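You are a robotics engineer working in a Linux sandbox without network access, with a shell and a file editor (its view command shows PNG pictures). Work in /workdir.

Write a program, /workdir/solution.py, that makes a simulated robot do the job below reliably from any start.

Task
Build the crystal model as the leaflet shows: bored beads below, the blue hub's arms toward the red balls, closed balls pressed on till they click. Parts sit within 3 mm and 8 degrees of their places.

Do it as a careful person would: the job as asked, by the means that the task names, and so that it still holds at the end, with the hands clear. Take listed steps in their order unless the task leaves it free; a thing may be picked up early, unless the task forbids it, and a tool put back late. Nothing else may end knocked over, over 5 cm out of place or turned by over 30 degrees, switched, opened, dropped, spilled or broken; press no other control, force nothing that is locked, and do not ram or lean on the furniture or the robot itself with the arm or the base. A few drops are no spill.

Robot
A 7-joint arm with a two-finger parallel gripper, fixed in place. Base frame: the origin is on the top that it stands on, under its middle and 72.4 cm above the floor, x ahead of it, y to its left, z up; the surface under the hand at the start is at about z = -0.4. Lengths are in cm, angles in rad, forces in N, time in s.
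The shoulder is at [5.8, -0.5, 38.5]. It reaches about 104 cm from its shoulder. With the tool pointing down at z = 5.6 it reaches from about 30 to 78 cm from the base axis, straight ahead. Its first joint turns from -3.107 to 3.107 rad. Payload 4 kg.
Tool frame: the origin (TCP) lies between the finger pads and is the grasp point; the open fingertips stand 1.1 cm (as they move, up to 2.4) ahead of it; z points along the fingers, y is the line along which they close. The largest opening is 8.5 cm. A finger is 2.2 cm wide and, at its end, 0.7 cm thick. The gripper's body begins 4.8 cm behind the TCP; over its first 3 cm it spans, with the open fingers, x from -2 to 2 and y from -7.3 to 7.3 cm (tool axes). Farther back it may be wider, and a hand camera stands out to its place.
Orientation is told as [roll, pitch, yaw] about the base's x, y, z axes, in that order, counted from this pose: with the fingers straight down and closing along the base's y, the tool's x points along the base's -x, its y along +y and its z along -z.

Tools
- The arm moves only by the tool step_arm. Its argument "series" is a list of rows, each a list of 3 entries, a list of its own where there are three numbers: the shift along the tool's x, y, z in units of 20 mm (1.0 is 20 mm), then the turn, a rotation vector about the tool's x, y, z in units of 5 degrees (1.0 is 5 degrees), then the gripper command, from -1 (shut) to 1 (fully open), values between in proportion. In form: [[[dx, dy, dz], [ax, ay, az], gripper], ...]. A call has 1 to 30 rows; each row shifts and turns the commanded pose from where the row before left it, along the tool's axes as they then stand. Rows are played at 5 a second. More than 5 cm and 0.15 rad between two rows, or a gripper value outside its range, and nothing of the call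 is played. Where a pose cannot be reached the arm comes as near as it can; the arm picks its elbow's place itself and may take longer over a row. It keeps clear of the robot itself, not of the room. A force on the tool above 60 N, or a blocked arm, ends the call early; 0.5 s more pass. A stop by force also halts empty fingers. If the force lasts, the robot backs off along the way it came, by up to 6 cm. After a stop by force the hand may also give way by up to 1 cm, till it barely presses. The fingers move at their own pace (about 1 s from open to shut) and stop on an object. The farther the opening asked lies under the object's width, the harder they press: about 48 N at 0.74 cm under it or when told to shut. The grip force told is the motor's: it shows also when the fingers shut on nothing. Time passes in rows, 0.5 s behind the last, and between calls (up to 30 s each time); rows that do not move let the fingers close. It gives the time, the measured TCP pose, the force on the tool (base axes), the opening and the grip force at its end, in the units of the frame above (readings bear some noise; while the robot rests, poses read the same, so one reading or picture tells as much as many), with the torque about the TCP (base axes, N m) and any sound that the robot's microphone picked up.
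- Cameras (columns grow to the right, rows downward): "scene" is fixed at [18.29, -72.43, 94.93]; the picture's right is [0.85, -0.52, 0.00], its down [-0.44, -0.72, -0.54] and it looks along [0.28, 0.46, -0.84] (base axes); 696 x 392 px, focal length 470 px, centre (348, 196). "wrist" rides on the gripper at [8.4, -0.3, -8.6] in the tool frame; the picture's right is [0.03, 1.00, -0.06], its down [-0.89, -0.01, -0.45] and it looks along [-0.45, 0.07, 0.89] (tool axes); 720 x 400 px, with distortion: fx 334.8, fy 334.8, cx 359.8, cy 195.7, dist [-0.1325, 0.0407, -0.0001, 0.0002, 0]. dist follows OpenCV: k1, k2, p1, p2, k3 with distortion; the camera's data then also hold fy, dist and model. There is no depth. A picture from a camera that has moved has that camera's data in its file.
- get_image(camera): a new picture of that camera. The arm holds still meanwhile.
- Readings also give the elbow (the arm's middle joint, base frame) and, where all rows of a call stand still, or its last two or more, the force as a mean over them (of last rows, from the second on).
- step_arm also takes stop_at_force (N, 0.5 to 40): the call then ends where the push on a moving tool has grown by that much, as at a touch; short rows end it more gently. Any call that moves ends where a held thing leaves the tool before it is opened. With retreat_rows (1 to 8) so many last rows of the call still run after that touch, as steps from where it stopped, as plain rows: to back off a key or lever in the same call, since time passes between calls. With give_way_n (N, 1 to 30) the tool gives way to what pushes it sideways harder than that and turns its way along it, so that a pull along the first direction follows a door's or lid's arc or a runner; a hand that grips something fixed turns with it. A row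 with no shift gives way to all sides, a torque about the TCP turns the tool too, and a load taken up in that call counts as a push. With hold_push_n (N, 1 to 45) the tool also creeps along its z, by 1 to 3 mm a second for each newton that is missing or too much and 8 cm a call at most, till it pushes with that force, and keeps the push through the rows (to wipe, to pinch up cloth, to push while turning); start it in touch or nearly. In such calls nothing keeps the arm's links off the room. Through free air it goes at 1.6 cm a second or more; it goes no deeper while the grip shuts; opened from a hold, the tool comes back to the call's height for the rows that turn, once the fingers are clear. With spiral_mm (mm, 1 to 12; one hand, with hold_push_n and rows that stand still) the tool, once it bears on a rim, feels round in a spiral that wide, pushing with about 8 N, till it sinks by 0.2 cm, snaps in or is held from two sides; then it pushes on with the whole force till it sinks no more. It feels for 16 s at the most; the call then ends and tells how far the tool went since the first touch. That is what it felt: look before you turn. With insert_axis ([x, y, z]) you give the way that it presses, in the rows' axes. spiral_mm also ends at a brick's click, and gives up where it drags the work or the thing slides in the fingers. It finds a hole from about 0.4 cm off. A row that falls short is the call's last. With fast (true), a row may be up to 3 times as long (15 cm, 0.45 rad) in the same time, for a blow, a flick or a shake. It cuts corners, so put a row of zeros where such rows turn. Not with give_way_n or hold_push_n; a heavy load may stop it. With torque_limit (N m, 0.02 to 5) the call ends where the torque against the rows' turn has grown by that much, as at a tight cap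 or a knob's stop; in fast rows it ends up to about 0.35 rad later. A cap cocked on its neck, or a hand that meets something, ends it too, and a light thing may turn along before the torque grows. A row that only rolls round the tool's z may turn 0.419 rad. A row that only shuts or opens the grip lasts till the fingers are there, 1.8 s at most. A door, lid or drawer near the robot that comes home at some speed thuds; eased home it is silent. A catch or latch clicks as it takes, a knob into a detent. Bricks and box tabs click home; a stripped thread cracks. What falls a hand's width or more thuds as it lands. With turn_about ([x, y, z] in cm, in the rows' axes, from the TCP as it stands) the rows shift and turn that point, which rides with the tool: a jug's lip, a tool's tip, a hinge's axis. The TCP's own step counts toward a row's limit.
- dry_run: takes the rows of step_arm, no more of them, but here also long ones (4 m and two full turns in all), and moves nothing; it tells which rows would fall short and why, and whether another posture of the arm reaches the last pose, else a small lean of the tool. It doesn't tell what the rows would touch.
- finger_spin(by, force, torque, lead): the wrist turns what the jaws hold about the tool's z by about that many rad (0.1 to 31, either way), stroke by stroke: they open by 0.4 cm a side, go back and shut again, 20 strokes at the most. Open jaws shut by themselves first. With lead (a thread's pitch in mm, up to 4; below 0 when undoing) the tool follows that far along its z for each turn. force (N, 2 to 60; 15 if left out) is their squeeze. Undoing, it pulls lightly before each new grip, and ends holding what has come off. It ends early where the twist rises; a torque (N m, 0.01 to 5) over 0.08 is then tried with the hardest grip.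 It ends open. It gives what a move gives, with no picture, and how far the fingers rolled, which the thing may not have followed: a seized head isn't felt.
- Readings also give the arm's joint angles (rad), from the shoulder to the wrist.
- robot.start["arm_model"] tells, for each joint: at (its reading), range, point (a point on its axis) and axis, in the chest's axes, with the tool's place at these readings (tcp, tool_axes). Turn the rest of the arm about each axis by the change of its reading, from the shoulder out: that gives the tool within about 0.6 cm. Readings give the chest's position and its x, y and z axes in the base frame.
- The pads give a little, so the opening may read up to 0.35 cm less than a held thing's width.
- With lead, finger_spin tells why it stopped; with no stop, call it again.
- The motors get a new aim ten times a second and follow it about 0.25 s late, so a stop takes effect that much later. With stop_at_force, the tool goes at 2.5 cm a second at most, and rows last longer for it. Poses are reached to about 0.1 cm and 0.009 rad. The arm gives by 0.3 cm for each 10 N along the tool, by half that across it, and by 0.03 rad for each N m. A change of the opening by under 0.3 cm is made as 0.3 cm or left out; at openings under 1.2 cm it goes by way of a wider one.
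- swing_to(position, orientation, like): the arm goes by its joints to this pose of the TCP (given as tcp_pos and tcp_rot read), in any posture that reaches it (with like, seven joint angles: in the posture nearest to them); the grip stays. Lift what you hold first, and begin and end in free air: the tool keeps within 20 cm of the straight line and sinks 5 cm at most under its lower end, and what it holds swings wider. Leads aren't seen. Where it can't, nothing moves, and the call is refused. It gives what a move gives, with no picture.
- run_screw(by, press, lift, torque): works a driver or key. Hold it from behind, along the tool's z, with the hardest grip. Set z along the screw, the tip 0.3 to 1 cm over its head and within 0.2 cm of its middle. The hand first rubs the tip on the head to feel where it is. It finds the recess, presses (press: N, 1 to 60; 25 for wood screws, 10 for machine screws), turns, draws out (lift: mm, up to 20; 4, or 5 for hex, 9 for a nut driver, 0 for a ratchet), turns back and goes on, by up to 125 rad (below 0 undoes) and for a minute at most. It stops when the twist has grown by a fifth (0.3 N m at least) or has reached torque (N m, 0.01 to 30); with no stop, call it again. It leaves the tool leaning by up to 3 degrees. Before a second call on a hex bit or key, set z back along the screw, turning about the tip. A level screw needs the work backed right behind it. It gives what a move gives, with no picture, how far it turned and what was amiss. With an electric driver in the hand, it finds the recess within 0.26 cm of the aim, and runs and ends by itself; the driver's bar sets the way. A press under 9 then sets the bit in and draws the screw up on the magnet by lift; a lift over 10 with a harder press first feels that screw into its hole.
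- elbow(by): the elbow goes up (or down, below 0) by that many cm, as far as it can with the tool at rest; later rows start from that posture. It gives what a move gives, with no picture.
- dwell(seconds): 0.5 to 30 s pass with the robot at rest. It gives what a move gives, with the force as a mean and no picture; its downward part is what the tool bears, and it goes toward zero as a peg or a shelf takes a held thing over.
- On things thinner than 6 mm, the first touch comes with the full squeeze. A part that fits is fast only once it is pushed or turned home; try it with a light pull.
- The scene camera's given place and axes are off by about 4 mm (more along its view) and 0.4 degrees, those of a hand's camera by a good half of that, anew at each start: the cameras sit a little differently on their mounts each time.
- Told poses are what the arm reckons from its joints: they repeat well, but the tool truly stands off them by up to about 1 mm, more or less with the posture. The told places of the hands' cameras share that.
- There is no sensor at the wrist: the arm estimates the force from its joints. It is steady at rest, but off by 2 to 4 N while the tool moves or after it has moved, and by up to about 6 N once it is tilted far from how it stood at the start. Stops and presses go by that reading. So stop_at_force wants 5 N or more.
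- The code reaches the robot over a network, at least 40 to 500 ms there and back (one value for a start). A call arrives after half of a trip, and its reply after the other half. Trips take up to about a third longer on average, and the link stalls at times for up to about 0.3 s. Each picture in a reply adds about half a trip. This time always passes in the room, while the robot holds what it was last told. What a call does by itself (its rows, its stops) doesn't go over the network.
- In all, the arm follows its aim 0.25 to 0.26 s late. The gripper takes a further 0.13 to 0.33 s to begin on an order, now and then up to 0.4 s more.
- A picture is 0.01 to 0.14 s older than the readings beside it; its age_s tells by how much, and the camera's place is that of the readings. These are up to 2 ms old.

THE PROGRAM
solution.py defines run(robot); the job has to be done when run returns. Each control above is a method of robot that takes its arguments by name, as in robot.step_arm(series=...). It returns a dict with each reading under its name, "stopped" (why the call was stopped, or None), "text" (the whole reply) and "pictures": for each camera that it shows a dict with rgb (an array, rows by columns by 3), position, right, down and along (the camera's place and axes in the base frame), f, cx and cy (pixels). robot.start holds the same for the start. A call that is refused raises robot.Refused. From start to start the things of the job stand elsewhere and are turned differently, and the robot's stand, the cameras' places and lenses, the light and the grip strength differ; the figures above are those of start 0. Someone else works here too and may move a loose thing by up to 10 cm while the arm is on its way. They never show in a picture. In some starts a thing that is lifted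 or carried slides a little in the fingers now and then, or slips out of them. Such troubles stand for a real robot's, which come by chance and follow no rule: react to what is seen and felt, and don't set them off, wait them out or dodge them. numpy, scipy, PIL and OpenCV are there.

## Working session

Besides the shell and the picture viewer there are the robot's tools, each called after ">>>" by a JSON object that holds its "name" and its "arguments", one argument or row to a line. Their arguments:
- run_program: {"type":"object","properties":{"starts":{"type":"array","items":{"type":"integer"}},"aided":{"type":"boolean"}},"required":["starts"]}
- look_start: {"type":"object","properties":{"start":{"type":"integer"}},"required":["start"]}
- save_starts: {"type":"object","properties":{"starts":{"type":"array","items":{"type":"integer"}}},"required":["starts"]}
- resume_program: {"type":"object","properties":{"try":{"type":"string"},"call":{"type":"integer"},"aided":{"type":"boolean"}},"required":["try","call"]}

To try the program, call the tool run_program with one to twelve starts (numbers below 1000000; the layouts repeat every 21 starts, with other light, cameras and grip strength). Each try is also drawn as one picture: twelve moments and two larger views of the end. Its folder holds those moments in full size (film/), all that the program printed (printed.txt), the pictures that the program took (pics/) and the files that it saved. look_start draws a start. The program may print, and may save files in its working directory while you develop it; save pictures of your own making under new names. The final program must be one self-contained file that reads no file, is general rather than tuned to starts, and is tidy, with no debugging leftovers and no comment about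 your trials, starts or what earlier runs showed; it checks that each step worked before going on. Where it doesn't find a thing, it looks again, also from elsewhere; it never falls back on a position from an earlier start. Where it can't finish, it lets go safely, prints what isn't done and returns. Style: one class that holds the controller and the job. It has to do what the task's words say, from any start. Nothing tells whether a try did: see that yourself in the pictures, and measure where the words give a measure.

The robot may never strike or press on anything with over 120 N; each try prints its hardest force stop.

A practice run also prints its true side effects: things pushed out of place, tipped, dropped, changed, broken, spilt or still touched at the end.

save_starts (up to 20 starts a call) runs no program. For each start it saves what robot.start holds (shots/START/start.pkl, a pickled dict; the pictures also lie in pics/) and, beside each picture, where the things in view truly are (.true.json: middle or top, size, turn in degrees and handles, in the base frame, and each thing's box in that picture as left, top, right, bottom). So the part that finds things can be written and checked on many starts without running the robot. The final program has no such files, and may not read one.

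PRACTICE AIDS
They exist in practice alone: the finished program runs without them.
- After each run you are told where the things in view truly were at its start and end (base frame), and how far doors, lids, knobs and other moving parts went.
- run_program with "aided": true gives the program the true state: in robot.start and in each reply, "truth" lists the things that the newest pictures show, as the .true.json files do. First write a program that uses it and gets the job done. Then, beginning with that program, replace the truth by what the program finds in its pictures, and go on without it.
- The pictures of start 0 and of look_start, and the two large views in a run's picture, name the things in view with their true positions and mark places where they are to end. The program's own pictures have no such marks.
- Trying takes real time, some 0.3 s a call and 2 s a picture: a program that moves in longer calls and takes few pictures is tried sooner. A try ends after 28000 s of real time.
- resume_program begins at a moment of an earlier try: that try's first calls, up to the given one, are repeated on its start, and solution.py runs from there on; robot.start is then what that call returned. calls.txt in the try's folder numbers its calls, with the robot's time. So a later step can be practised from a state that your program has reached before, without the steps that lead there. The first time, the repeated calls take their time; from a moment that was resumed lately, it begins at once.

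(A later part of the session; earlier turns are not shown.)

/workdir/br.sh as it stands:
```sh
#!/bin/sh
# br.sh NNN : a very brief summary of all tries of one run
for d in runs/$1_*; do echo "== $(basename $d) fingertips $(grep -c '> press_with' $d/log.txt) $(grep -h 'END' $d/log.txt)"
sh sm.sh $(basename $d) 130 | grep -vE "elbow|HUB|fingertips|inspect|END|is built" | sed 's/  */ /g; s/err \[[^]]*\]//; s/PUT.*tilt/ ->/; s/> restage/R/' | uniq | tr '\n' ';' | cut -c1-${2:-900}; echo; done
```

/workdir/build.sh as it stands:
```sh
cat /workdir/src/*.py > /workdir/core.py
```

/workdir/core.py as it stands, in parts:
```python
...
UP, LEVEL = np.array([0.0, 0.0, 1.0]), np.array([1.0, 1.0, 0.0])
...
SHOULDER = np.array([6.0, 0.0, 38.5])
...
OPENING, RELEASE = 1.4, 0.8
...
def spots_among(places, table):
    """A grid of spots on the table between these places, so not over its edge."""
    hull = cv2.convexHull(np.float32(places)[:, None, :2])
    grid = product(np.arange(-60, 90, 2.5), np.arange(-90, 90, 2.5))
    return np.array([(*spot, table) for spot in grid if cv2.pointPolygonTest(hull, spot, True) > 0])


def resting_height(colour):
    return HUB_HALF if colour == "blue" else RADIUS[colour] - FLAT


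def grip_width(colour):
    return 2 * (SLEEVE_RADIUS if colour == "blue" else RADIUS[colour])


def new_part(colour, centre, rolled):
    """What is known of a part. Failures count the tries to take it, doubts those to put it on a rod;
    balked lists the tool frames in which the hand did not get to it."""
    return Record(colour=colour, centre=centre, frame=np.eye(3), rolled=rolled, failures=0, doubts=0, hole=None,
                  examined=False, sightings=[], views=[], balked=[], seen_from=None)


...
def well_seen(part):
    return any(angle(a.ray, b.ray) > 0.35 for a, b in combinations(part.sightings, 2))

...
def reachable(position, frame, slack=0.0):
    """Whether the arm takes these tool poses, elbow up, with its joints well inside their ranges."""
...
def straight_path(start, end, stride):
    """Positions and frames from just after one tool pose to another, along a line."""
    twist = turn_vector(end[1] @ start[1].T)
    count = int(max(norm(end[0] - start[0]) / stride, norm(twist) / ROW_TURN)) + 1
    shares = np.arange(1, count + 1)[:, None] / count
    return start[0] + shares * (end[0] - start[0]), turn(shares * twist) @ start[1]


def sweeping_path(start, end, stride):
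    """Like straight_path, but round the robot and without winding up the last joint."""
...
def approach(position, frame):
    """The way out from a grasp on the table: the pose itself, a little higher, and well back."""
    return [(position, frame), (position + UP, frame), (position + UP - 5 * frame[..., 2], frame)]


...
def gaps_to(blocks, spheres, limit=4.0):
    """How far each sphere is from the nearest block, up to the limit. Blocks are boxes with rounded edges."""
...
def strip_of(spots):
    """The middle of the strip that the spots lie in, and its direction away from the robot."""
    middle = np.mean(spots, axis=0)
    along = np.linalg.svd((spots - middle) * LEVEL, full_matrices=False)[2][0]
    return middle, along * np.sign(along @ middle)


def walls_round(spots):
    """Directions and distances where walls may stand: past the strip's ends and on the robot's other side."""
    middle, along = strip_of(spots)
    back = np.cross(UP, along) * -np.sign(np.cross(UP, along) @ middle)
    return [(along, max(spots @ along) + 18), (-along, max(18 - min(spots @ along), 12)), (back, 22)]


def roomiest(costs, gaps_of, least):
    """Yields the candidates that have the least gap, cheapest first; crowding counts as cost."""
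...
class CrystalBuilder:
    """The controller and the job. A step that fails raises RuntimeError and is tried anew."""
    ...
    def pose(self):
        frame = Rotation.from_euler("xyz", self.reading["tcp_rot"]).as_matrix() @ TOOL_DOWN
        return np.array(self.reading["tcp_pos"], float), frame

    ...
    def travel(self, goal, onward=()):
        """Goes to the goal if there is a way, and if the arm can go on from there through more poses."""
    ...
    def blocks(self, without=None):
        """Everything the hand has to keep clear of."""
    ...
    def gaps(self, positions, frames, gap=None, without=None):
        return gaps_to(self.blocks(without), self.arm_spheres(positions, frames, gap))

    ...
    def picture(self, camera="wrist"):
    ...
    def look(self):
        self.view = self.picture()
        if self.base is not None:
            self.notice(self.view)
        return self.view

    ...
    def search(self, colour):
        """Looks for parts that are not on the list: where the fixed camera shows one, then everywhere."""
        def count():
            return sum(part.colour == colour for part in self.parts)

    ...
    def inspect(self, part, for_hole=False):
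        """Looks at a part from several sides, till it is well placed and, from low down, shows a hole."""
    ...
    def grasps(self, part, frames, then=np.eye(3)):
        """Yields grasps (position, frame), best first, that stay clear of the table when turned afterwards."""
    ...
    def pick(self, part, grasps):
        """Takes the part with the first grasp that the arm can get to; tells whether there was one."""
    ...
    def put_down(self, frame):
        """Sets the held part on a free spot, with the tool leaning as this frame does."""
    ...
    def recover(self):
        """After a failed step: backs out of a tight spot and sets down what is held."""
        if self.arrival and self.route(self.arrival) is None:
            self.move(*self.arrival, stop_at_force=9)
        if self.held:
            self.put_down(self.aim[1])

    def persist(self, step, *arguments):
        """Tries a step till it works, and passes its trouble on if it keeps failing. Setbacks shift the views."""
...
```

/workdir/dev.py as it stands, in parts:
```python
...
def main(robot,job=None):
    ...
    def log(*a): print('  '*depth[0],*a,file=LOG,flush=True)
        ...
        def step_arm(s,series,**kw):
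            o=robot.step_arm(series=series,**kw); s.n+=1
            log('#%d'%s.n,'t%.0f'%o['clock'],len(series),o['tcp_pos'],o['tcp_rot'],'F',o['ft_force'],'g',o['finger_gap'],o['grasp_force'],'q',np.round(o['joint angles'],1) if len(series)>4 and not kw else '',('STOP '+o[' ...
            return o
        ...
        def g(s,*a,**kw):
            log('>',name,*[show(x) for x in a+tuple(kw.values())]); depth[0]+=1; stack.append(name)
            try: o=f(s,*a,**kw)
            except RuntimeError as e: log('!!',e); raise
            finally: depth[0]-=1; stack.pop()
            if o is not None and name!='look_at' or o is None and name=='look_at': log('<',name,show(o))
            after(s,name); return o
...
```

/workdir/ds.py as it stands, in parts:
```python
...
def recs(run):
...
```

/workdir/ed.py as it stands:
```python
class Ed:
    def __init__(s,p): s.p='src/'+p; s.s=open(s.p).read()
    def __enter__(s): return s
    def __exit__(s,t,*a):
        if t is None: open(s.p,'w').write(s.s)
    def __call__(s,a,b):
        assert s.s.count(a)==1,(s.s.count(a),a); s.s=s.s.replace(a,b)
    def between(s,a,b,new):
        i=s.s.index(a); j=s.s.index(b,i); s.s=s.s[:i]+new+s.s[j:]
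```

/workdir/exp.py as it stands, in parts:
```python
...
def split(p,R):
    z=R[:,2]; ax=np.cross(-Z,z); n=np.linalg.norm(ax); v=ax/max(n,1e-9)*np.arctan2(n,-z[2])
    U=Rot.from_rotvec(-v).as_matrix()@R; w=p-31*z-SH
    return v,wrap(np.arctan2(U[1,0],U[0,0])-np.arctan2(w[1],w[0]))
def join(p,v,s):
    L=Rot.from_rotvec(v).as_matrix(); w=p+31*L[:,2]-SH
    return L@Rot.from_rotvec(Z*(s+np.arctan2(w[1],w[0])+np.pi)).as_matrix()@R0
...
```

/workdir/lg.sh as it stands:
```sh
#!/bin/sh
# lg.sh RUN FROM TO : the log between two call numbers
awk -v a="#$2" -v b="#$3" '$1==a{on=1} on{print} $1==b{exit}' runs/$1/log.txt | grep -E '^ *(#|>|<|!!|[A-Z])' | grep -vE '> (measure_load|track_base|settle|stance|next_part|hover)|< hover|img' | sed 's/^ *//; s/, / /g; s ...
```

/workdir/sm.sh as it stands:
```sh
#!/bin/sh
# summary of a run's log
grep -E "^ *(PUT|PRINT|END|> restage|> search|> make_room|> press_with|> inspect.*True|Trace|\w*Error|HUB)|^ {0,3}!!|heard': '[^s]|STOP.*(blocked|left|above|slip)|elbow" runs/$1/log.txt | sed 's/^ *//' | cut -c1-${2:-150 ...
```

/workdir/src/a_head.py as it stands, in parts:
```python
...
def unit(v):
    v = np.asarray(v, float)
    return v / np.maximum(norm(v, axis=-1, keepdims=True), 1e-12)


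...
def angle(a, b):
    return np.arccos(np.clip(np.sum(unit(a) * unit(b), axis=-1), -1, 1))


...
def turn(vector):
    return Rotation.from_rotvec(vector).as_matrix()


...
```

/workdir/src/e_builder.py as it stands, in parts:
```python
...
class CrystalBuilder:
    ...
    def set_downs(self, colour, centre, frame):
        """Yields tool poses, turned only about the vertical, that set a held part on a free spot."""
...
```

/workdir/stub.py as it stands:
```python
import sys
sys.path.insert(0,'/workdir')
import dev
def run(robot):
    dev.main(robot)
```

```bash
cd /workdir; cat > off.py <<'E'
"""A builder rebuilt offline from a run's log, with the parts at their true places at a given call."""
from ds import *
import re
from numpy import array
def builder(run,n=0):
    R=recs('runs/'+run); line=[l for l in open('runs/%s/log.txt'%run) if 'leaflet' in l and 'boards' in l][-1]
    b=K.CrystalBuilder.__new__(K.CrystalBuilder)
    r=next(r for r in R if r.n>=n and 'survey' not in r.stack and r.truth)
    b.leaflet=eval(re.search('leaflet (.*) boards',line)[1]); b.boards=eval(re.search('boards (.*) spots',line)[1])
    b.table,b.base,b.built,b.held,b.camera,b.reading,b.aim,b.gap,b.setbacks=r.table,r.base,r.built,None,r.camera,r.reading,(r.p,r.R),8.5,0
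    loose=lambda r:[t for t in r.truth if t['name'].split()[0] in K.RADIUS and -3<t['centre'][2]<6 and norm((t['centre']-b.base[:3])[:2])>8]
    b.parts=[K.new_part(t['name'].split()[0],np.array(t['centre']),False) for t in loose(r)]
    places=np.array([t['centre'] for t in loose(next(r for r in R if r.truth and r.cam=='wrist'))])
    b.places=places; b.spots,b.walls=K.spots_among(places,b.table),K.walls_round(places)
    return b
E
cat > t20.py <<'E'
from off import *
import os
for run,n in [('027_start318',104)]+[(os.path.basename(d),0) for d in sorted(glob.glob('runs/02[67]_*'))]:
    b=builder(run,n)
    def room(spots,h): return K.gaps_to(b.blocks(),np.insert(spots+h*K.UP,3,0.0,axis=1),limit=h)/h
    rad=norm((b.spots-K.SHOULDER)*K.LEVEL,axis=1); ok=(rad>27)&(rad<70)
    print(run[-3:],len(b.spots),[int(np.sum((room(b.spots,h)>0.99)&ok)) for h in (5,4,3,2.5)],end='; ')
E
python t20.py; cat job2.py | head -30; sh lg.sh 027_start312 2780 2900 200 | grep -E "^#" | tail -14
```

```text
318 258 [0, 0, 0, 12]; 220 275 [0, 0, 0, 26]; 300 250 [7, 9, 17, 25]; 301 269 [9, 13, 18, 24]; 302 269 [5, 8, 14, 16]; 303 281 [15, 23, 29, 34]; 305 288 [13, 20, 25, 30]; 306 247 [22, 22, 30, 36]; 307 240 [7, 13, 25, 34]; 308 257 [3, 6, 15, 20]; 309 236 [0, 0, 0, 17]; 310 248 [0, 0, 0, 19]; 311 239 [4, 11, 16, 19]; 312 267 [7, 13, 22, 28]; 313 232 [4, 10, 14, 21]; 314 237 [1, 3, 5, 9]; 315 256 [27, 38, 44, 53]; 316 257 [15, 19, 32, 35]; 317 280 [8, 12, 23, 30]; 318 258 [0, 0, 0, 14]; 319 230 [3, 5, 15, 20]; """Fault injection, for development only."""
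import numpy as np, core as K
def job(b,log,true):
    done=set(); thread=b.thread; err=b.hub_error
    def once(k):
        if k in done: return False
        done.add(k); log('!! INJECT',k); return True
    def th(kind,rod,height):
        n=len(b.built)
        if n==1 and once('base1'): b.base=b.base+[5,-4,0,0.3]
        if n==8 and once('base8'): b.base=b.base+[-2,1.5,0,-0.1]
        if n==12 and once('base12'): b.base=b.base+[0.6,0.5,0,0.03]
        if kind=='hub' and once('drophub'): b.grip(3.0); b.grip(0.0)
        return thread(kind,rod,height)
    def he(view,centre):
        return err(view,centre)+(0.1 if b.held else 0)
    b.thread=th; b.hub_error=he
    b.build()
#2858 t3797 9 [50.74 -5.19 25.98] [0.368 -0.206 1.36] F [0.4 -0.5 -0.1] g 8.48 0.1 q [-0.7  1.  -1.1  1.3 -2.6 -1.6  1.1]  
#2860 elbow {'by': 8.911177426558666} [50.7 -5.23 26.04] [-0.487 0.794 -0.464 1.323 -3.051 -1.435 1.457] None
#2862 t3804 17 [52.7 22.36 31.18] [0.077 0.194 -2.784] F [0.5 -0.4 -0.2] g 8.48 0.1 q [-0.1  0.7 -1.1  1.6 -2.3 -1.2  2.3]  
#2864 elbow {'by': 5.757503598197928} [52.71 22.28 31.15] [0.309 0.473 -0.29 1.604 -2.836 -0.923 2.765] None
#2866 t3808 5 [69.32 22.93 29.2] [-0.211 -0.04 -3.136] F [1.1 -0.2 0.2] g 8.48 0.1 q [ 0.1  1.1 -0.7  0.6 -2.7 -1.5  2.7]  
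#2869 elbow {'by': 2.524852061198821} [69.34 22.96 29.2] [0.072 1.065 -0.705 0.634 -2.744 -1.504 2.684] None
#2870 DRY 6 {'would fall short': 'row 5 6 (row 5: joint 6 7 at its end (1 is at the shoulder); short by 4.7 cm and 0.367 rad; another posture of the arm reaches the last pose)'} would fall short: row 
#2871 DRY 6 {'would fall short': 'row 4 5 6 (row 4: joint 6 7 at its end (1 is at the shoulder); short by 1.1 cm and 0.07 rad; another posture of the arm reaches the last pose)'} would fall short: row
#2872 DRY 7 {'would fall short': 'row 4 5 6 7 (row 4: joint 6 7 at its end (1 is at the shoulder); short by 2.1 cm and 0.14 rad; another posture of the arm reaches the last pose)'} would fall short: r
#2873 DRY 8 {'would fall short': 'row 7 8 (row 7: joint 6 7 at its end (1 is at the shoulder); short by 2.4 cm and 0.157 rad; another posture of the arm reaches the last pose)'} would fall short: row 
#2874 DRY 7 {'would fall short': 'row 4 5 6 7 (row 4: joint 6 7 at its end (1 is at the shoulder); short by 4.8 cm and 0.367 rad; another posture of the arm reaches the last pose)'} would fall short: 
#2875 DRY 6 {'would fall short': 'row 5 6 (row 5: joint 6 7 at its end (1 is at the shoulder); short by 3.0 cm and 0.227 rad; another posture of the arm reaches the last pose)'} would fall short: row 
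#2876 DRY 6 {'would fall short': 'row 5 6 (row 5: joint 6 7 at its end (1 is at the shoulder); short by 3.2 cm and 0.279 rad; another posture of the arm reaches the last pose)'} would fall short: row 
#2878 t3815 13 [35.83 -2.72 21.28] [0.08 0.199 -1.742] F [1.8 0.9 -0.2] g 8.48 0.1 q [-0.9  1.7 -2.3  2.3 -1.9 -2.   3.1]  
```

```bash
cd /workdir; sed -i 's/(5,4,3,2.5)/(5.,4.,3.,2.5)/' t20.py; python t20.py; echo; python - <<'E'
from ds import *
for d in sorted(glob.glob('runs/02[4-7]_*')):
    R=recs(d); q=np.array([r.reading['joint angles'] for r in R]); bad=np.abs(q[:,4])>1.9
    print(d[5:8]+d[-4:],np.abs(q[:,[2,4,6]]).max(0).round(1),'%.1f'%q[:,5].min(),[R[k].n for k in np.flatnonzero(bad)[:1]],bad.sum(),open(d+'/log.txt').read().count('DRY'),end='; ')
E
```

```text
318 258 [1, 6, 11, 12]; 220 275 [12, 15, 22, 26]; 300 250 [7, 9, 18, 25]; 301 269 [10, 13, 19, 24]; 302 269 [5, 9, 14, 16]; 303 281 [16, 23, 29, 34]; 305 288 [14, 20, 25, 30]; 306 247 [22, 22, 30, 36]; 307 240 [7, 13, 26, 34]; 308 257 [4, 7, 15, 20]; 309 236 [10, 10, 14, 17]; 310 248 [7, 9, 15, 19]; 311 239 [5, 11, 16, 19]; 312 267 [8, 13, 22, 28]; 313 232 [4, 10, 14, 21]; 314 237 [1, 3, 5, 9]; 315 256 [29, 38, 44, 53]; 316 257 [15, 20, 32, 35]; 317 280 [8, 12, 23, 30]; 318 258 [2, 7, 12, 14]; 319 230 [4, 6, 15, 20]; 
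024t211 [1.3 1.  2.7] -0.6 [] 0 0; 024t213 [1.1 1.3 2.7] 0.2 [] 0 0; 024t214 [1.  1.6 2.7] -1.2 [] 0 0; 024t216 [1.  1.3 2.3] -0.6 [] 0 0; 024t219 [1.  1.3 2.2] -1.2 [] 0 0; 024t220 [1.1 1.1 2.5] -1.1 [] 0 0; 024t223 [1.1 1.1 2.3] -0.0 [] 0 0; 024t224 [1.1 1.1 2.3] -0.8 [] 0 0; 025t213 [1.2 1.3 2.7] -0.2 [] 0 0; 026t220 [1.1 1.8 2.5] -0.7 [] 0 0; 026t300 [1.2 1.3 2.5] -0.6 [] 0 0; 026t301 [1.4 1.2 2.4] -0.2 [] 0 0; 026t302 [1.  1.2 2.4] -0.0 [] 0 0; 026t303 [1.4 1.2 2.1] -0.8 [] 0 0; 026t305 [0.9 1.4 2.3] 0.1 [] 0 2; 026t306 [1.  1.4 2.5] -0.9 [] 0 0; 026t307 [1.1 1.3 2.6] -0.9 [] 0 0; 027t308 [1.3 1.2 2.3] -0.8 [] 0 0; 027t309 [0.9 1.  2.4] 0.1 [] 0 0; 027t310 [1.1 1.  2.4] 0.0 [] 0 0; 027t311 [0.8 1.3 2.5] -0.3 [] 0 0; 027t312 [2.3 3.1 3.1] -2.0 [1566] 82 87; 027t313 [1.3 1.1 2.3] 0.1 [] 0 0; 027t314 [1.  1.3 2.6] -0.1 [] 0 0; 027t315 [1.1 1.4 2.1] -1.1 [] 0 0; 027t316 [1.  1.1 2.1] -0.6 [] 0 0; 027t317 [1.  1.4 2.3] -0.6 [] 0 0; 027t318 [0.9 1.3 2.1] 0.2 [] 0 0; 027t319 [1.1 1.7 2.5] -1.3 [] 0 0; 
```

```bash
cd /workdir; cat > job3.py <<'E'
"""Drop test, for development only: how far does a ball roll that is let go at a given speed and height?"""
import numpy as np, core as K
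from numpy.linalg import norm
def job(b,log,true):
    b.persist(b.survey); rng=np.random.default_rng(1); n=0
    for trial in range(90):
        if n>=48: break
        try:
            parts=[p for p in b.parts if p.colour!='blue' and norm(p.centre-b.base[:3])>19 and 24<norm((p.centre-K.SHOULDER)[:2])<70 and p.failures<3]
            if not parts: parts=[p for p in b.parts if p.colour!='blue' and p.failures<3]
            if not parts: break
            part=parts[rng.integers(len(parts))]; part.failures+=1
            if not K.well_seen(part): b.inspect(part)
            if not b.pick(part,b.grasps(part,K.ALL_GRASPS)): continue
            stride,h=[(4,19),(1.4,19),(1.4,7.5),(4,7.5)][n%4]
            mid,along=K.strip_of(b.spots); frame=b.aim[1]
            for _ in range(300):
                spot=b.spots[rng.integers(len(b.spots))]; way=K.unit((b.base[:3]-spot)*K.LEVEL)
                f=K.turn(rng.uniform(0,6.28)*K.UP)@K.TOOL_DOWN
                a=spot+(h+1.2)*K.UP-way*stride*4; z=spot+(h+1.2)*K.UP+way*stride*2
                path=np.linspace(a,z,7)[1:],np.tile(f,(6,1,1))
                if K.reachable(*path).all() and b.gaps(*path).min()>1.5 and b.gaps(a,f).min()>1.5 and b.travel((a,f)): break
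            else:
                b.put_down(frame); continue
            b.picture(); before=[tuple(t['centre']) for t in b.robot.truth]
            rows=b.rows(list(zip(*path)))
            for r in rows[2:]: r[2]=0.3
            colour=b.held.colour; b.held=None; b.gap=5.5
            b.reading=b.robot.step_arm(series=rows); b.aim=b.pose(); b.view=None
            b.robot.dwell(seconds=6); b.look()
            new=[t for t in b.robot.truth if colour in t['name'] and tuple(t['centre']) not in before]
            if before and new:
                t=max(new,key=lambda t:min(norm(np.subtract(t['centre'],c)) for c in before)); c=np.array(t['centre'])
                log('DROP',stride*5,h,'along %.0f side %.0f z %.0f'%((c-spot)@way,(c-spot)@np.cross(K.UP,way),c[2]),len(new))
                if c[2]>-3 and all(norm(p.centre-c)>2 for p in b.parts): b.parts.append(K.new_part(colour,c,True))
            else: log('DROP',stride*5,h,'unseen')
            n+=1
        except RuntimeError as e:
            log('!!',e)
            try: b.recover()
            except RuntimeError: pass
E
cat > solution.py <<'E'
import sys
sys.path.insert(0,'/workdir')
import dev, job3
def run(robot):
    dev.main(robot, job3.job)
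E
```

```text
(no output)
```

>>> {"name": "run_program", "arguments": {
  "starts": [313,310],
  "aided": true
}}

```text
start 313: the program ran to its end; ended at 1572 s after 933 calls; force stops 0; side effects: xt green bead0 on the floor; xt green bead1 on the floor; xt red bead on the floor; xt green ball0 on the floor; xt green ball2 on the floor; xt green ball3 on the floor; picture: runs/028_start313/film.png
truly, at the start (base frame, cm): crystal model base middle [48.5, -7.8, 6.5], turned 22.0 degrees; green bead middle [39.2, -14.6, 0.9], turned -151.0 degrees; green bead middle [19.6, -29.9, 0.9], turned 115.0 degrees; green bead middle [29.9, -3.5, 0.9], turned -67.0 degrees; green bead middle [70.0, -18.0, 0.9], turned -147.0 degrees; red bead middle [25.0, -29.0, 0.6], turned 54.0 degrees; blue hub middle [76.0, -4.2, 4.1], turned 146.0 degrees; green ball middle [8.5, -25.0, 0.9], turned 45.0 degrees; green ball middle [54.0, -21.4, 0.9], turned -124.0 degrees; green ball middle [64.1, 5.5, 0.9], turned 17.0 degrees; green ball middle [38.4, 1.6, 0.9], turned -147.0 degrees; red ball middle [34.8, -22.2, 1.9], turned -125.0 degrees; red ball middle [23.3, -17.9, 1.9], turned -117.0 degrees; red ball middle [64.6, -8.7, 1.9], turned -124.0 degrees; red ball middle [77.9, -12.2, 1.9], turned 179.0 degrees; red ball middle [85.5, -10.6, 1.9], turned 11.0 degrees
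truly, at the end (base frame, cm): crystal model base middle [48.5, -7.8, 6.5], turned 22.0 degrees; green bead middle [21.1, -115.3, -71.2], turned 69.0 degrees; green bead middle [59.7, -0.1, 0.9], turned -175.0 degrees; green bead middle [32.0, 4.8, 0.9], turned 74.0 degrees; red bead middle [25.2, -53.1, -71.3], turned -89.0 degrees; blue hub middle [76.0, -4.3, 4.1], turned 146.0 degrees; green ball middle [39.7, -49.8, -71.1], turned 81.0 degrees; green ball middle [60.8, -8.6, 0.9], turned -66.0 degrees; red ball middle [32.2, -14.8, 1.9], turned 32.0 degrees; red ball middle [65.3, -7.4, 1.9], turned -58.0 degrees; peg board middle [25.3, -18.0, 0.3], turned 5.0 degrees

start 310: the program ran to its end; ended at 1706 s after 935 calls; force stops 0; side effects: xt green bead0 on the floor; xt green bead1 on the floor; xt green bead2 on the floor; xt green bead3 on the floor; xt red bead on the floor; xt green ball0 on the floor; picture: runs/028_start310/film.png
truly, at the start (base frame, cm): crystal model base middle [36.0, -23.6, 6.4], turned -6.0 degrees; green bead middle [2.5, -35.0, 0.7], turned -78.0 degrees; green bead middle [17.9, -13.3, 0.7], turned 19.0 degrees; green bead middle [17.3, -30.8, 1.9], turned 102.0 degrees; green bead middle [46.9, -39.9, 0.7], turned -47.0 degrees; red bead middle [15.0, -23.2, 1.7], turned 18.0 degrees; blue hub middle [59.2, -29.4, 4.0], turned 34.0 degrees; green ball middle [-5.4, -21.9, 0.8], turned 86.0 degrees; green ball middle [40.5, -37.3, 0.8], turned 36.0 degrees; green ball middle [49.8, -26.3, 2.0], turned 63.0 degrees; green ball middle [76.2, -33.1, 0.8], turned -114.0 degrees; red ball middle [32.1, -36.0, 0.6], turned 24.0 degrees; red ball middle [71.0, -20.2, 1.8], turned 123.0 degrees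; red ball middle [78.5, -27.2, 0.6], turned -10.0 degrees; red ball middle [63.9, -19.6, 1.8], turned 2.0 degrees; peg board middle [62.0, -25.5, 0.9], turned -8.0 degrees
truly, at the end (base frame, cm): crystal model base middle [36.0, -23.6, 6.4], turned -6.0 degrees; green bead middle [-3.0, -128.3, -71.3], turned -96.0 degrees; green bead middle [-26.3, -102.8, -71.3], turned -146.0 degrees; red bead middle [28.0, -54.7, -71.5], turned -4.0 degrees; blue hub middle [59.8, -29.9, 2.7], turned 3.0 degrees; green ball middle [57.5, -28.0, 2.1], turned -5.0 degrees; green ball middle [18.5, -51.7, -71.2], turned -60.0 degrees; red ball middle [37.4, -21.7, 2.6], turned -175.0 degrees; red ball middle [33.9, -20.6, 2.6], turned -132.0 degrees; red ball middle [32.9, -26.1, 2.6], turned 167.0 degrees; red ball middle [12.1, -49.7, -71.4], turned -92.0 degrees; peg board middle [11.8, -23.8, 0.2], turned -1.0 degrees; peg board middle [62.5, -24.8, 0.9], turned -8.0 degrees; leaflet middle [63.7, -1.0, 12.4], turned -6.0 degrees
```

```bash
cd /workdir; cp stub.py solution.py; python - <<'E'
import glob,collections
D=collections.defaultdict(list)
for f in glob.glob('runs/028_*/log.txt'):
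    for l in open(f):
        w=l.split()
        if w and w[0]=='DROP':
            D[w[1],w[2]].append('?' if w[3]=='unseen' else 'FLOOR' if float(w[8])<-20 else '%d'%round((float(w[4])**2+float(w[6])**2)**.5))
for k,v in D.items(): print(k,len(v),' '.join(sorted(v,key=lambda s:int(s) if s.isdigit() else 999)))
E
cat runs/028_*/log.txt | grep -E '^ {0,1}!!' | sort | uniq -c
```

```text
('20', '19') 24 3 4 4 5 5 5 6 9 9 9 9 10 11 18 FLOOR ? ? ? ? ? ? ? ? FLOOR
('7.0', '19') 24 1 1 2 2 7 13 14 19 FLOOR ? ? ? ? ? ? ? ? FLOOR FLOOR FLOOR ? FLOOR FLOOR FLOOR
('7.0', '7.5') 23 0 1 1 1 1 3 4 4 6 7 10 10 11 ? ? ? ? ? ? ? ? FLOOR FLOOR
('20', '7.5') 23 2 2 3 3 3 7 9 9 12 12 14 26 ? ? ? ? ? ? ? ? ? FLOOR FLOOR
      4  !! a part does not lie as it seemed to
      2  !! a part is not where it was
      1  !! the fingers met something
```

```bash
cd /workdir; cat > /tmp/e.py <<'E'
from ed import Ed
with Ed('e_builder.py') as r:
    r('self.robot.elbow(by=float(droop))','self.robot.elbow(by=min(float(droop), 30.0))')
    r('''    def unwind(self):''','''    def carry_low(self, goal):
        """Goes toward the goal at a small height while the way is free: a part that slips there bounces less."""
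        height = max(self.aim[0][2], self.table + 10) * UP
        positions, frames = sweeping_path(*((p * LEVEL + height, f) for p, f in (self.aim, goal)), 1.5)
        free = reachable(positions, frames, slack=0.2) & (self.gaps(positions, frames).min(axis=1) > 2.4)
        last = np.argmin(free) - 1
        if last > 3:
            self.travel((positions[last], frames[last]))

    def unwind(self):''')
    r('''            if self.travel(high, [low]):
''','''            if self.held:
                self.carry_low(high)
            if self.travel(high, [low]):
''')
    r('''    def set_downs(self, colour, centre, frame):''','''    def set_downs(self, part, centre, frame):''')
    r('return gaps_to(self.blocks(), np.insert(spots','return gaps_to(self.blocks(part), np.insert(spots')
    r('room(self.spots, 5.0) > 0.99','room(self.spots, 3.0) > 0.99')
    r('positions = spots + resting_height(colour) * UP - frames @ centre','positions = spots + resting_height(part.colour) * UP - frames @ centre')
    r('''        costs -= room(spots, 16.0)
        gap = grip_width(colour) + OPENING
        for k in roomiest(costs, lambda k: self.gaps(positions[k] + 0.6 * UP, frames[k], gap), 0.5):
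            _, low, back = approach(positions[k], frames[k])
            if self.gaps(*straight_path(low, back, 1.0), gap).min() > 1:''','''        costs += norm(spots - self.aim[0], axis=1) / 150 - room(spots, 16.0) - 2 * room(spots, 5.0)
        gap = grip_width(part.colour) + OPENING
        for k in roomiest(costs, lambda k: self.gaps(positions[k] + 0.6 * UP, frames[k], gap, part), 0.5):
            _, low, back = approach(positions[k], frames[k])
            if self.gaps(*straight_path(low, back, 1.0), gap, part).min() > 1:''')
    r('self.set_downs(held.colour, held.centre, frame)','self.set_downs(held, held.centre, frame)')
    r('self.set_downs(part.colour, (part','self.set_downs(part, (part')
    r('''        self.spots, self.walls = spots_among(places, self.table), walls_round(places)
''','''        self.spots, self.walls = spots_among([*places, SHOULDER], self.table), walls_round(places)
''')
E
PYTHONPATH=. python /tmp/e.py; sh build.sh; python -c "import core"; sed -i "s/^    QUIET='/    QUIET='carry_low list_parts /" dev.py; sed -i 's/K.spots_among(places,/K.spots_among([*places,K.SHOULDER],/' off.py; python t20.py;  cat > t21.py <<'E'
from off import *
import os,time
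from itertools import islice
b=builder('027_start318',104)
for p in b.parts:
    t=time.time(); g=next(b.grasps(p,K.ALL_GRASPS),None)
    if g is None: print(p.colour,p.centre,'no grasp'); continue
    S=list(b.set_downs(p,(p.centre-g[0])@g[1],g[1]))
    print(p.colour,p.centre,'lean %.0f'%np.degrees(K.angle(g[1][:,2],-K.UP)),len(S),S and S[0][0],'%.1f'%(time.time()-t))
E
python t21.py
```

```text
318 324 [13, 18, 25, 28]; 220 357 [23, 28, 37, 42]; 300 323 [10, 12, 22, 30]; 301 326 [16, 19, 26, 31]; 302 363 [14, 18, 28, 31]; 303 340 [20, 28, 34, 39]; 305 398 [33, 43, 51, 59]; 306 279 [22, 23, 31, 37]; 307 333 [10, 16, 32, 40]; 308 324 [7, 12, 22, 28]; 309 326 [13, 16, 21, 26]; 310 330 [8, 10, 19, 25]; 311 307 [8, 14, 19, 22]; 312 310 [9, 15, 24, 32]; 313 300 [4, 10, 14, 22]; 314 335 [12, 15, 20, 24]; 315 337 [46, 56, 62, 72]; 316 326 [23, 29, 43, 48]; 317 385 [13, 18, 35, 44]; 318 324 [14, 19, 26, 30]; 319 321 [4, 9, 20, 26]; green [40.9 28.9  1.4] lean 0 229 [17.5  47.5   2.45] 1.0
green [39.1 -6.9  1.4] lean 0 203 [17.5  47.5   2.45] 0.9
green [23.8 -3.9  2.6] lean 24 139 [17.87 47.78  2.35] 0.7
blue [40.6 53.9  3.5] lean 0 376 [17.5 47.5  7.2] 1.2
green [31.5 16.8  1.5] lean 8 157 [17.38 47.39  2.44] 0.8
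green [39.9 23.7  1.5] lean 0 205 [17.5  47.5   2.45] 0.9
green [31.1 56.1  2.7] lean 0 194 [17.5  47.5   2.45] 0.9
green [42.2 40.1  1.5] lean 0 244 [17.5  47.5   2.45] 1.0
red [36.4 13.   2.5] lean 0 218 [40.    7.5   2.25] 1.0
red [23.8 64.3  2.5] lean 0 205 [17.5  47.5   2.25] 1.0
red [27.9 73.4  1.3] lean 16 126 [17.19 47.42  2.4 ] 0.6
red [28.7 41.9  2.5] lean 0 198 [17.5  47.5   2.25] 0.9
red [19.  68.   1.3] lean 0 198 [17.5  47.5   2.25] 0.9
```

```bash
cd /workdir; cat > /tmp/e.py <<'E'
from ed import Ed
with Ed('e_builder.py') as r:
    r('room(self.spots, 3.0) > 0.99','room(self.spots, resting_height(part.colour) + 1.5) > 0.99')
E
PYTHONPATH=. python /tmp/e.py; sh build.sh; python -c "import core"; rm -rf runs/028_* runs/021_*
```

```text
(no output)
```

>>> {"name": "run_program", "arguments": {
  "starts": [318],
  "aided": true
}}

```text
start 318: the program ran to its end; ended at 940 s after 726 calls; force stops 0; side effects: none; picture: runs/029_start318/film.png
truly, at the start (base frame, cm): crystal model base middle [26.5, 28.6, 7.1], turned 102.0 degrees; green bead middle [28.8, 3.2, 2.6], turned -144.0 degrees; green bead middle [16.5, 11.1, 1.4], turned -79.0 degrees; green bead middle [39.1, -6.9, 1.4], turned -39.0 degrees; green bead middle [23.8, -3.9, 2.6], turned 104.0 degrees; red bead middle [38.9, 4.8, 1.2], turned -166.0 degrees; blue hub middle [40.6, 53.9, 3.5], turned -111.0 degrees; green ball middle [31.5, 16.8, 1.5], turned 95.0 degrees; green ball middle [39.9, 23.7, 1.5], turned 5.0 degrees; green ball middle [34.2, 52.0, 2.7], turned -73.0 degrees; green ball middle [42.2, 40.1, 1.5], turned -171.0 degrees; red ball middle [36.4, 13.0, 2.5], turned -62.0 degrees; red ball middle [23.8, 64.3, 2.5], turned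 125.0 degrees; red ball middle [27.9, 73.4, 1.3], turned 4.0 degrees; red ball middle [28.7, 41.9, 2.5], turned 130.0 degrees; red ball middle [19.0, 68.0, 1.3], turned 29.0 degrees
truly, at the end (base frame, cm): crystal model base middle [26.5, 28.6, 7.1], turned 102.0 degrees; green bead middle [30.3, 34.6, 4.3], turned -97.0 degrees; green bead middle [22.7, 22.7, 4.3], turned -69.0 degrees; green bead middle [20.6, 32.5, 4.3], turned 63.0 degrees; green bead middle [32.4, 24.8, 4.3], turned 104.0 degrees; red bead middle [26.5, 28.6, 4.3], turned -133.0 degrees; blue hub middle [26.5, 28.6, 9.2], turned 11.0 degrees; green ball middle [30.3, 34.6, 14.3], turned 122.0 degrees; green ball middle [20.6, 32.4, 14.3], turned 35.0 degrees; green ball middle [32.5, 24.8, 14.3], turned -89.0 degrees; green ball middle [22.7, 22.7, 14.3], turned -157.0 degrees; red ball middle [25.4, 33.5, 9.3], turned -23.0 degrees; red ball middle [21.6, 27.5, 9.3], turned 51.0 degrees; red ball middle [27.6, 23.7, 9.3], turned 2.0 degrees; red ball middle [31.4, 29.7, 9.3], turned 112.0 degrees; red ball middle [26.5, 28.6, 14.3], turned 115.0 degrees
The model is built.
```

```bash
cd /workdir; sh br.sh 029 1200; sh lg.sh 029_start318 44 53 120; awk 'length>120{print FILENAME": "FNR": "length}' src/*.py; python -m pyflakes core.py 2>&1 | head -5
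```

```text
== 029_start318 fingertips 4  END built 15 cpu 39
R <green [16.43 11.2 1.32] n5 hole 3 d0 f1>; -> 0;R <green [23.78 -3.8 2.58] n7 hole 2 d0 f1>; -> 0;R <blue [44.78 62.69 2.09] n3 hole None d0 f1>; -> 180;R <red [27.87 73.46 1.18] n7 hole None d0 f1>; -> 0;R <red [19.01 67.94 1.26] n7 hole 73 d0 f1>; -> 75;R <red [17.3 47.67 1.22] n6 hole 99 d0 f2>; -> 0;

#44 t74 4 [38.86 4.87 8.45] [-0.002 -0.002 -3.011] F [1.0 0.2 0.2] g 8.51 0.0 q   
#46 t75 1 [38.88 4.88 8.48] [-0.003 0.0 -3.011] F [0.9 0.2 0.1] g 4.45 0.1 q   
#47 t78 2 [38.9 4.79 3.44] [-0.003 0.0 -3.011] F [0.9 -0.7 -0.8] g 4.45 0.0 q   
#48 t79 1 [38.93 4.84 2.46] [-0.003 0.0 -3.011] F [1.7 -1.3 -0.5] g 4.45 0.1 q   
#49 t81 1 [38.93 4.85 2.49] [-0.003 0.0 -3.011] F [1.6 -1.2 -0.1] g 2.91 39.0 q   
#50 t82 1 [38.8 4.9 3.46] [-0.003 0.0 -3.011] F [1.2 -0.6 -0.8] g 2.91 38.8 q   
#51 t83 3 [38.82 4.83 8.57] [-0.003 0.0 -3.011] F [0.2 -0.5 -0.2] g 2.91 38.7 q   
< pick True
LOAD [-0.07 -0.    1.36] lean 0 TRUE red bead err [-0.15  0.03  6.01] yaw -166.0 tilt 0
> thread bead (0,0) 4.40
#53 t85 4 [33.93 15.75 9.75] [0.002 -0.001 -2.864] F [0.6 -0.1 -1.1] g 2.91 39.1 q   
python3.13: No module named pyflakes
```

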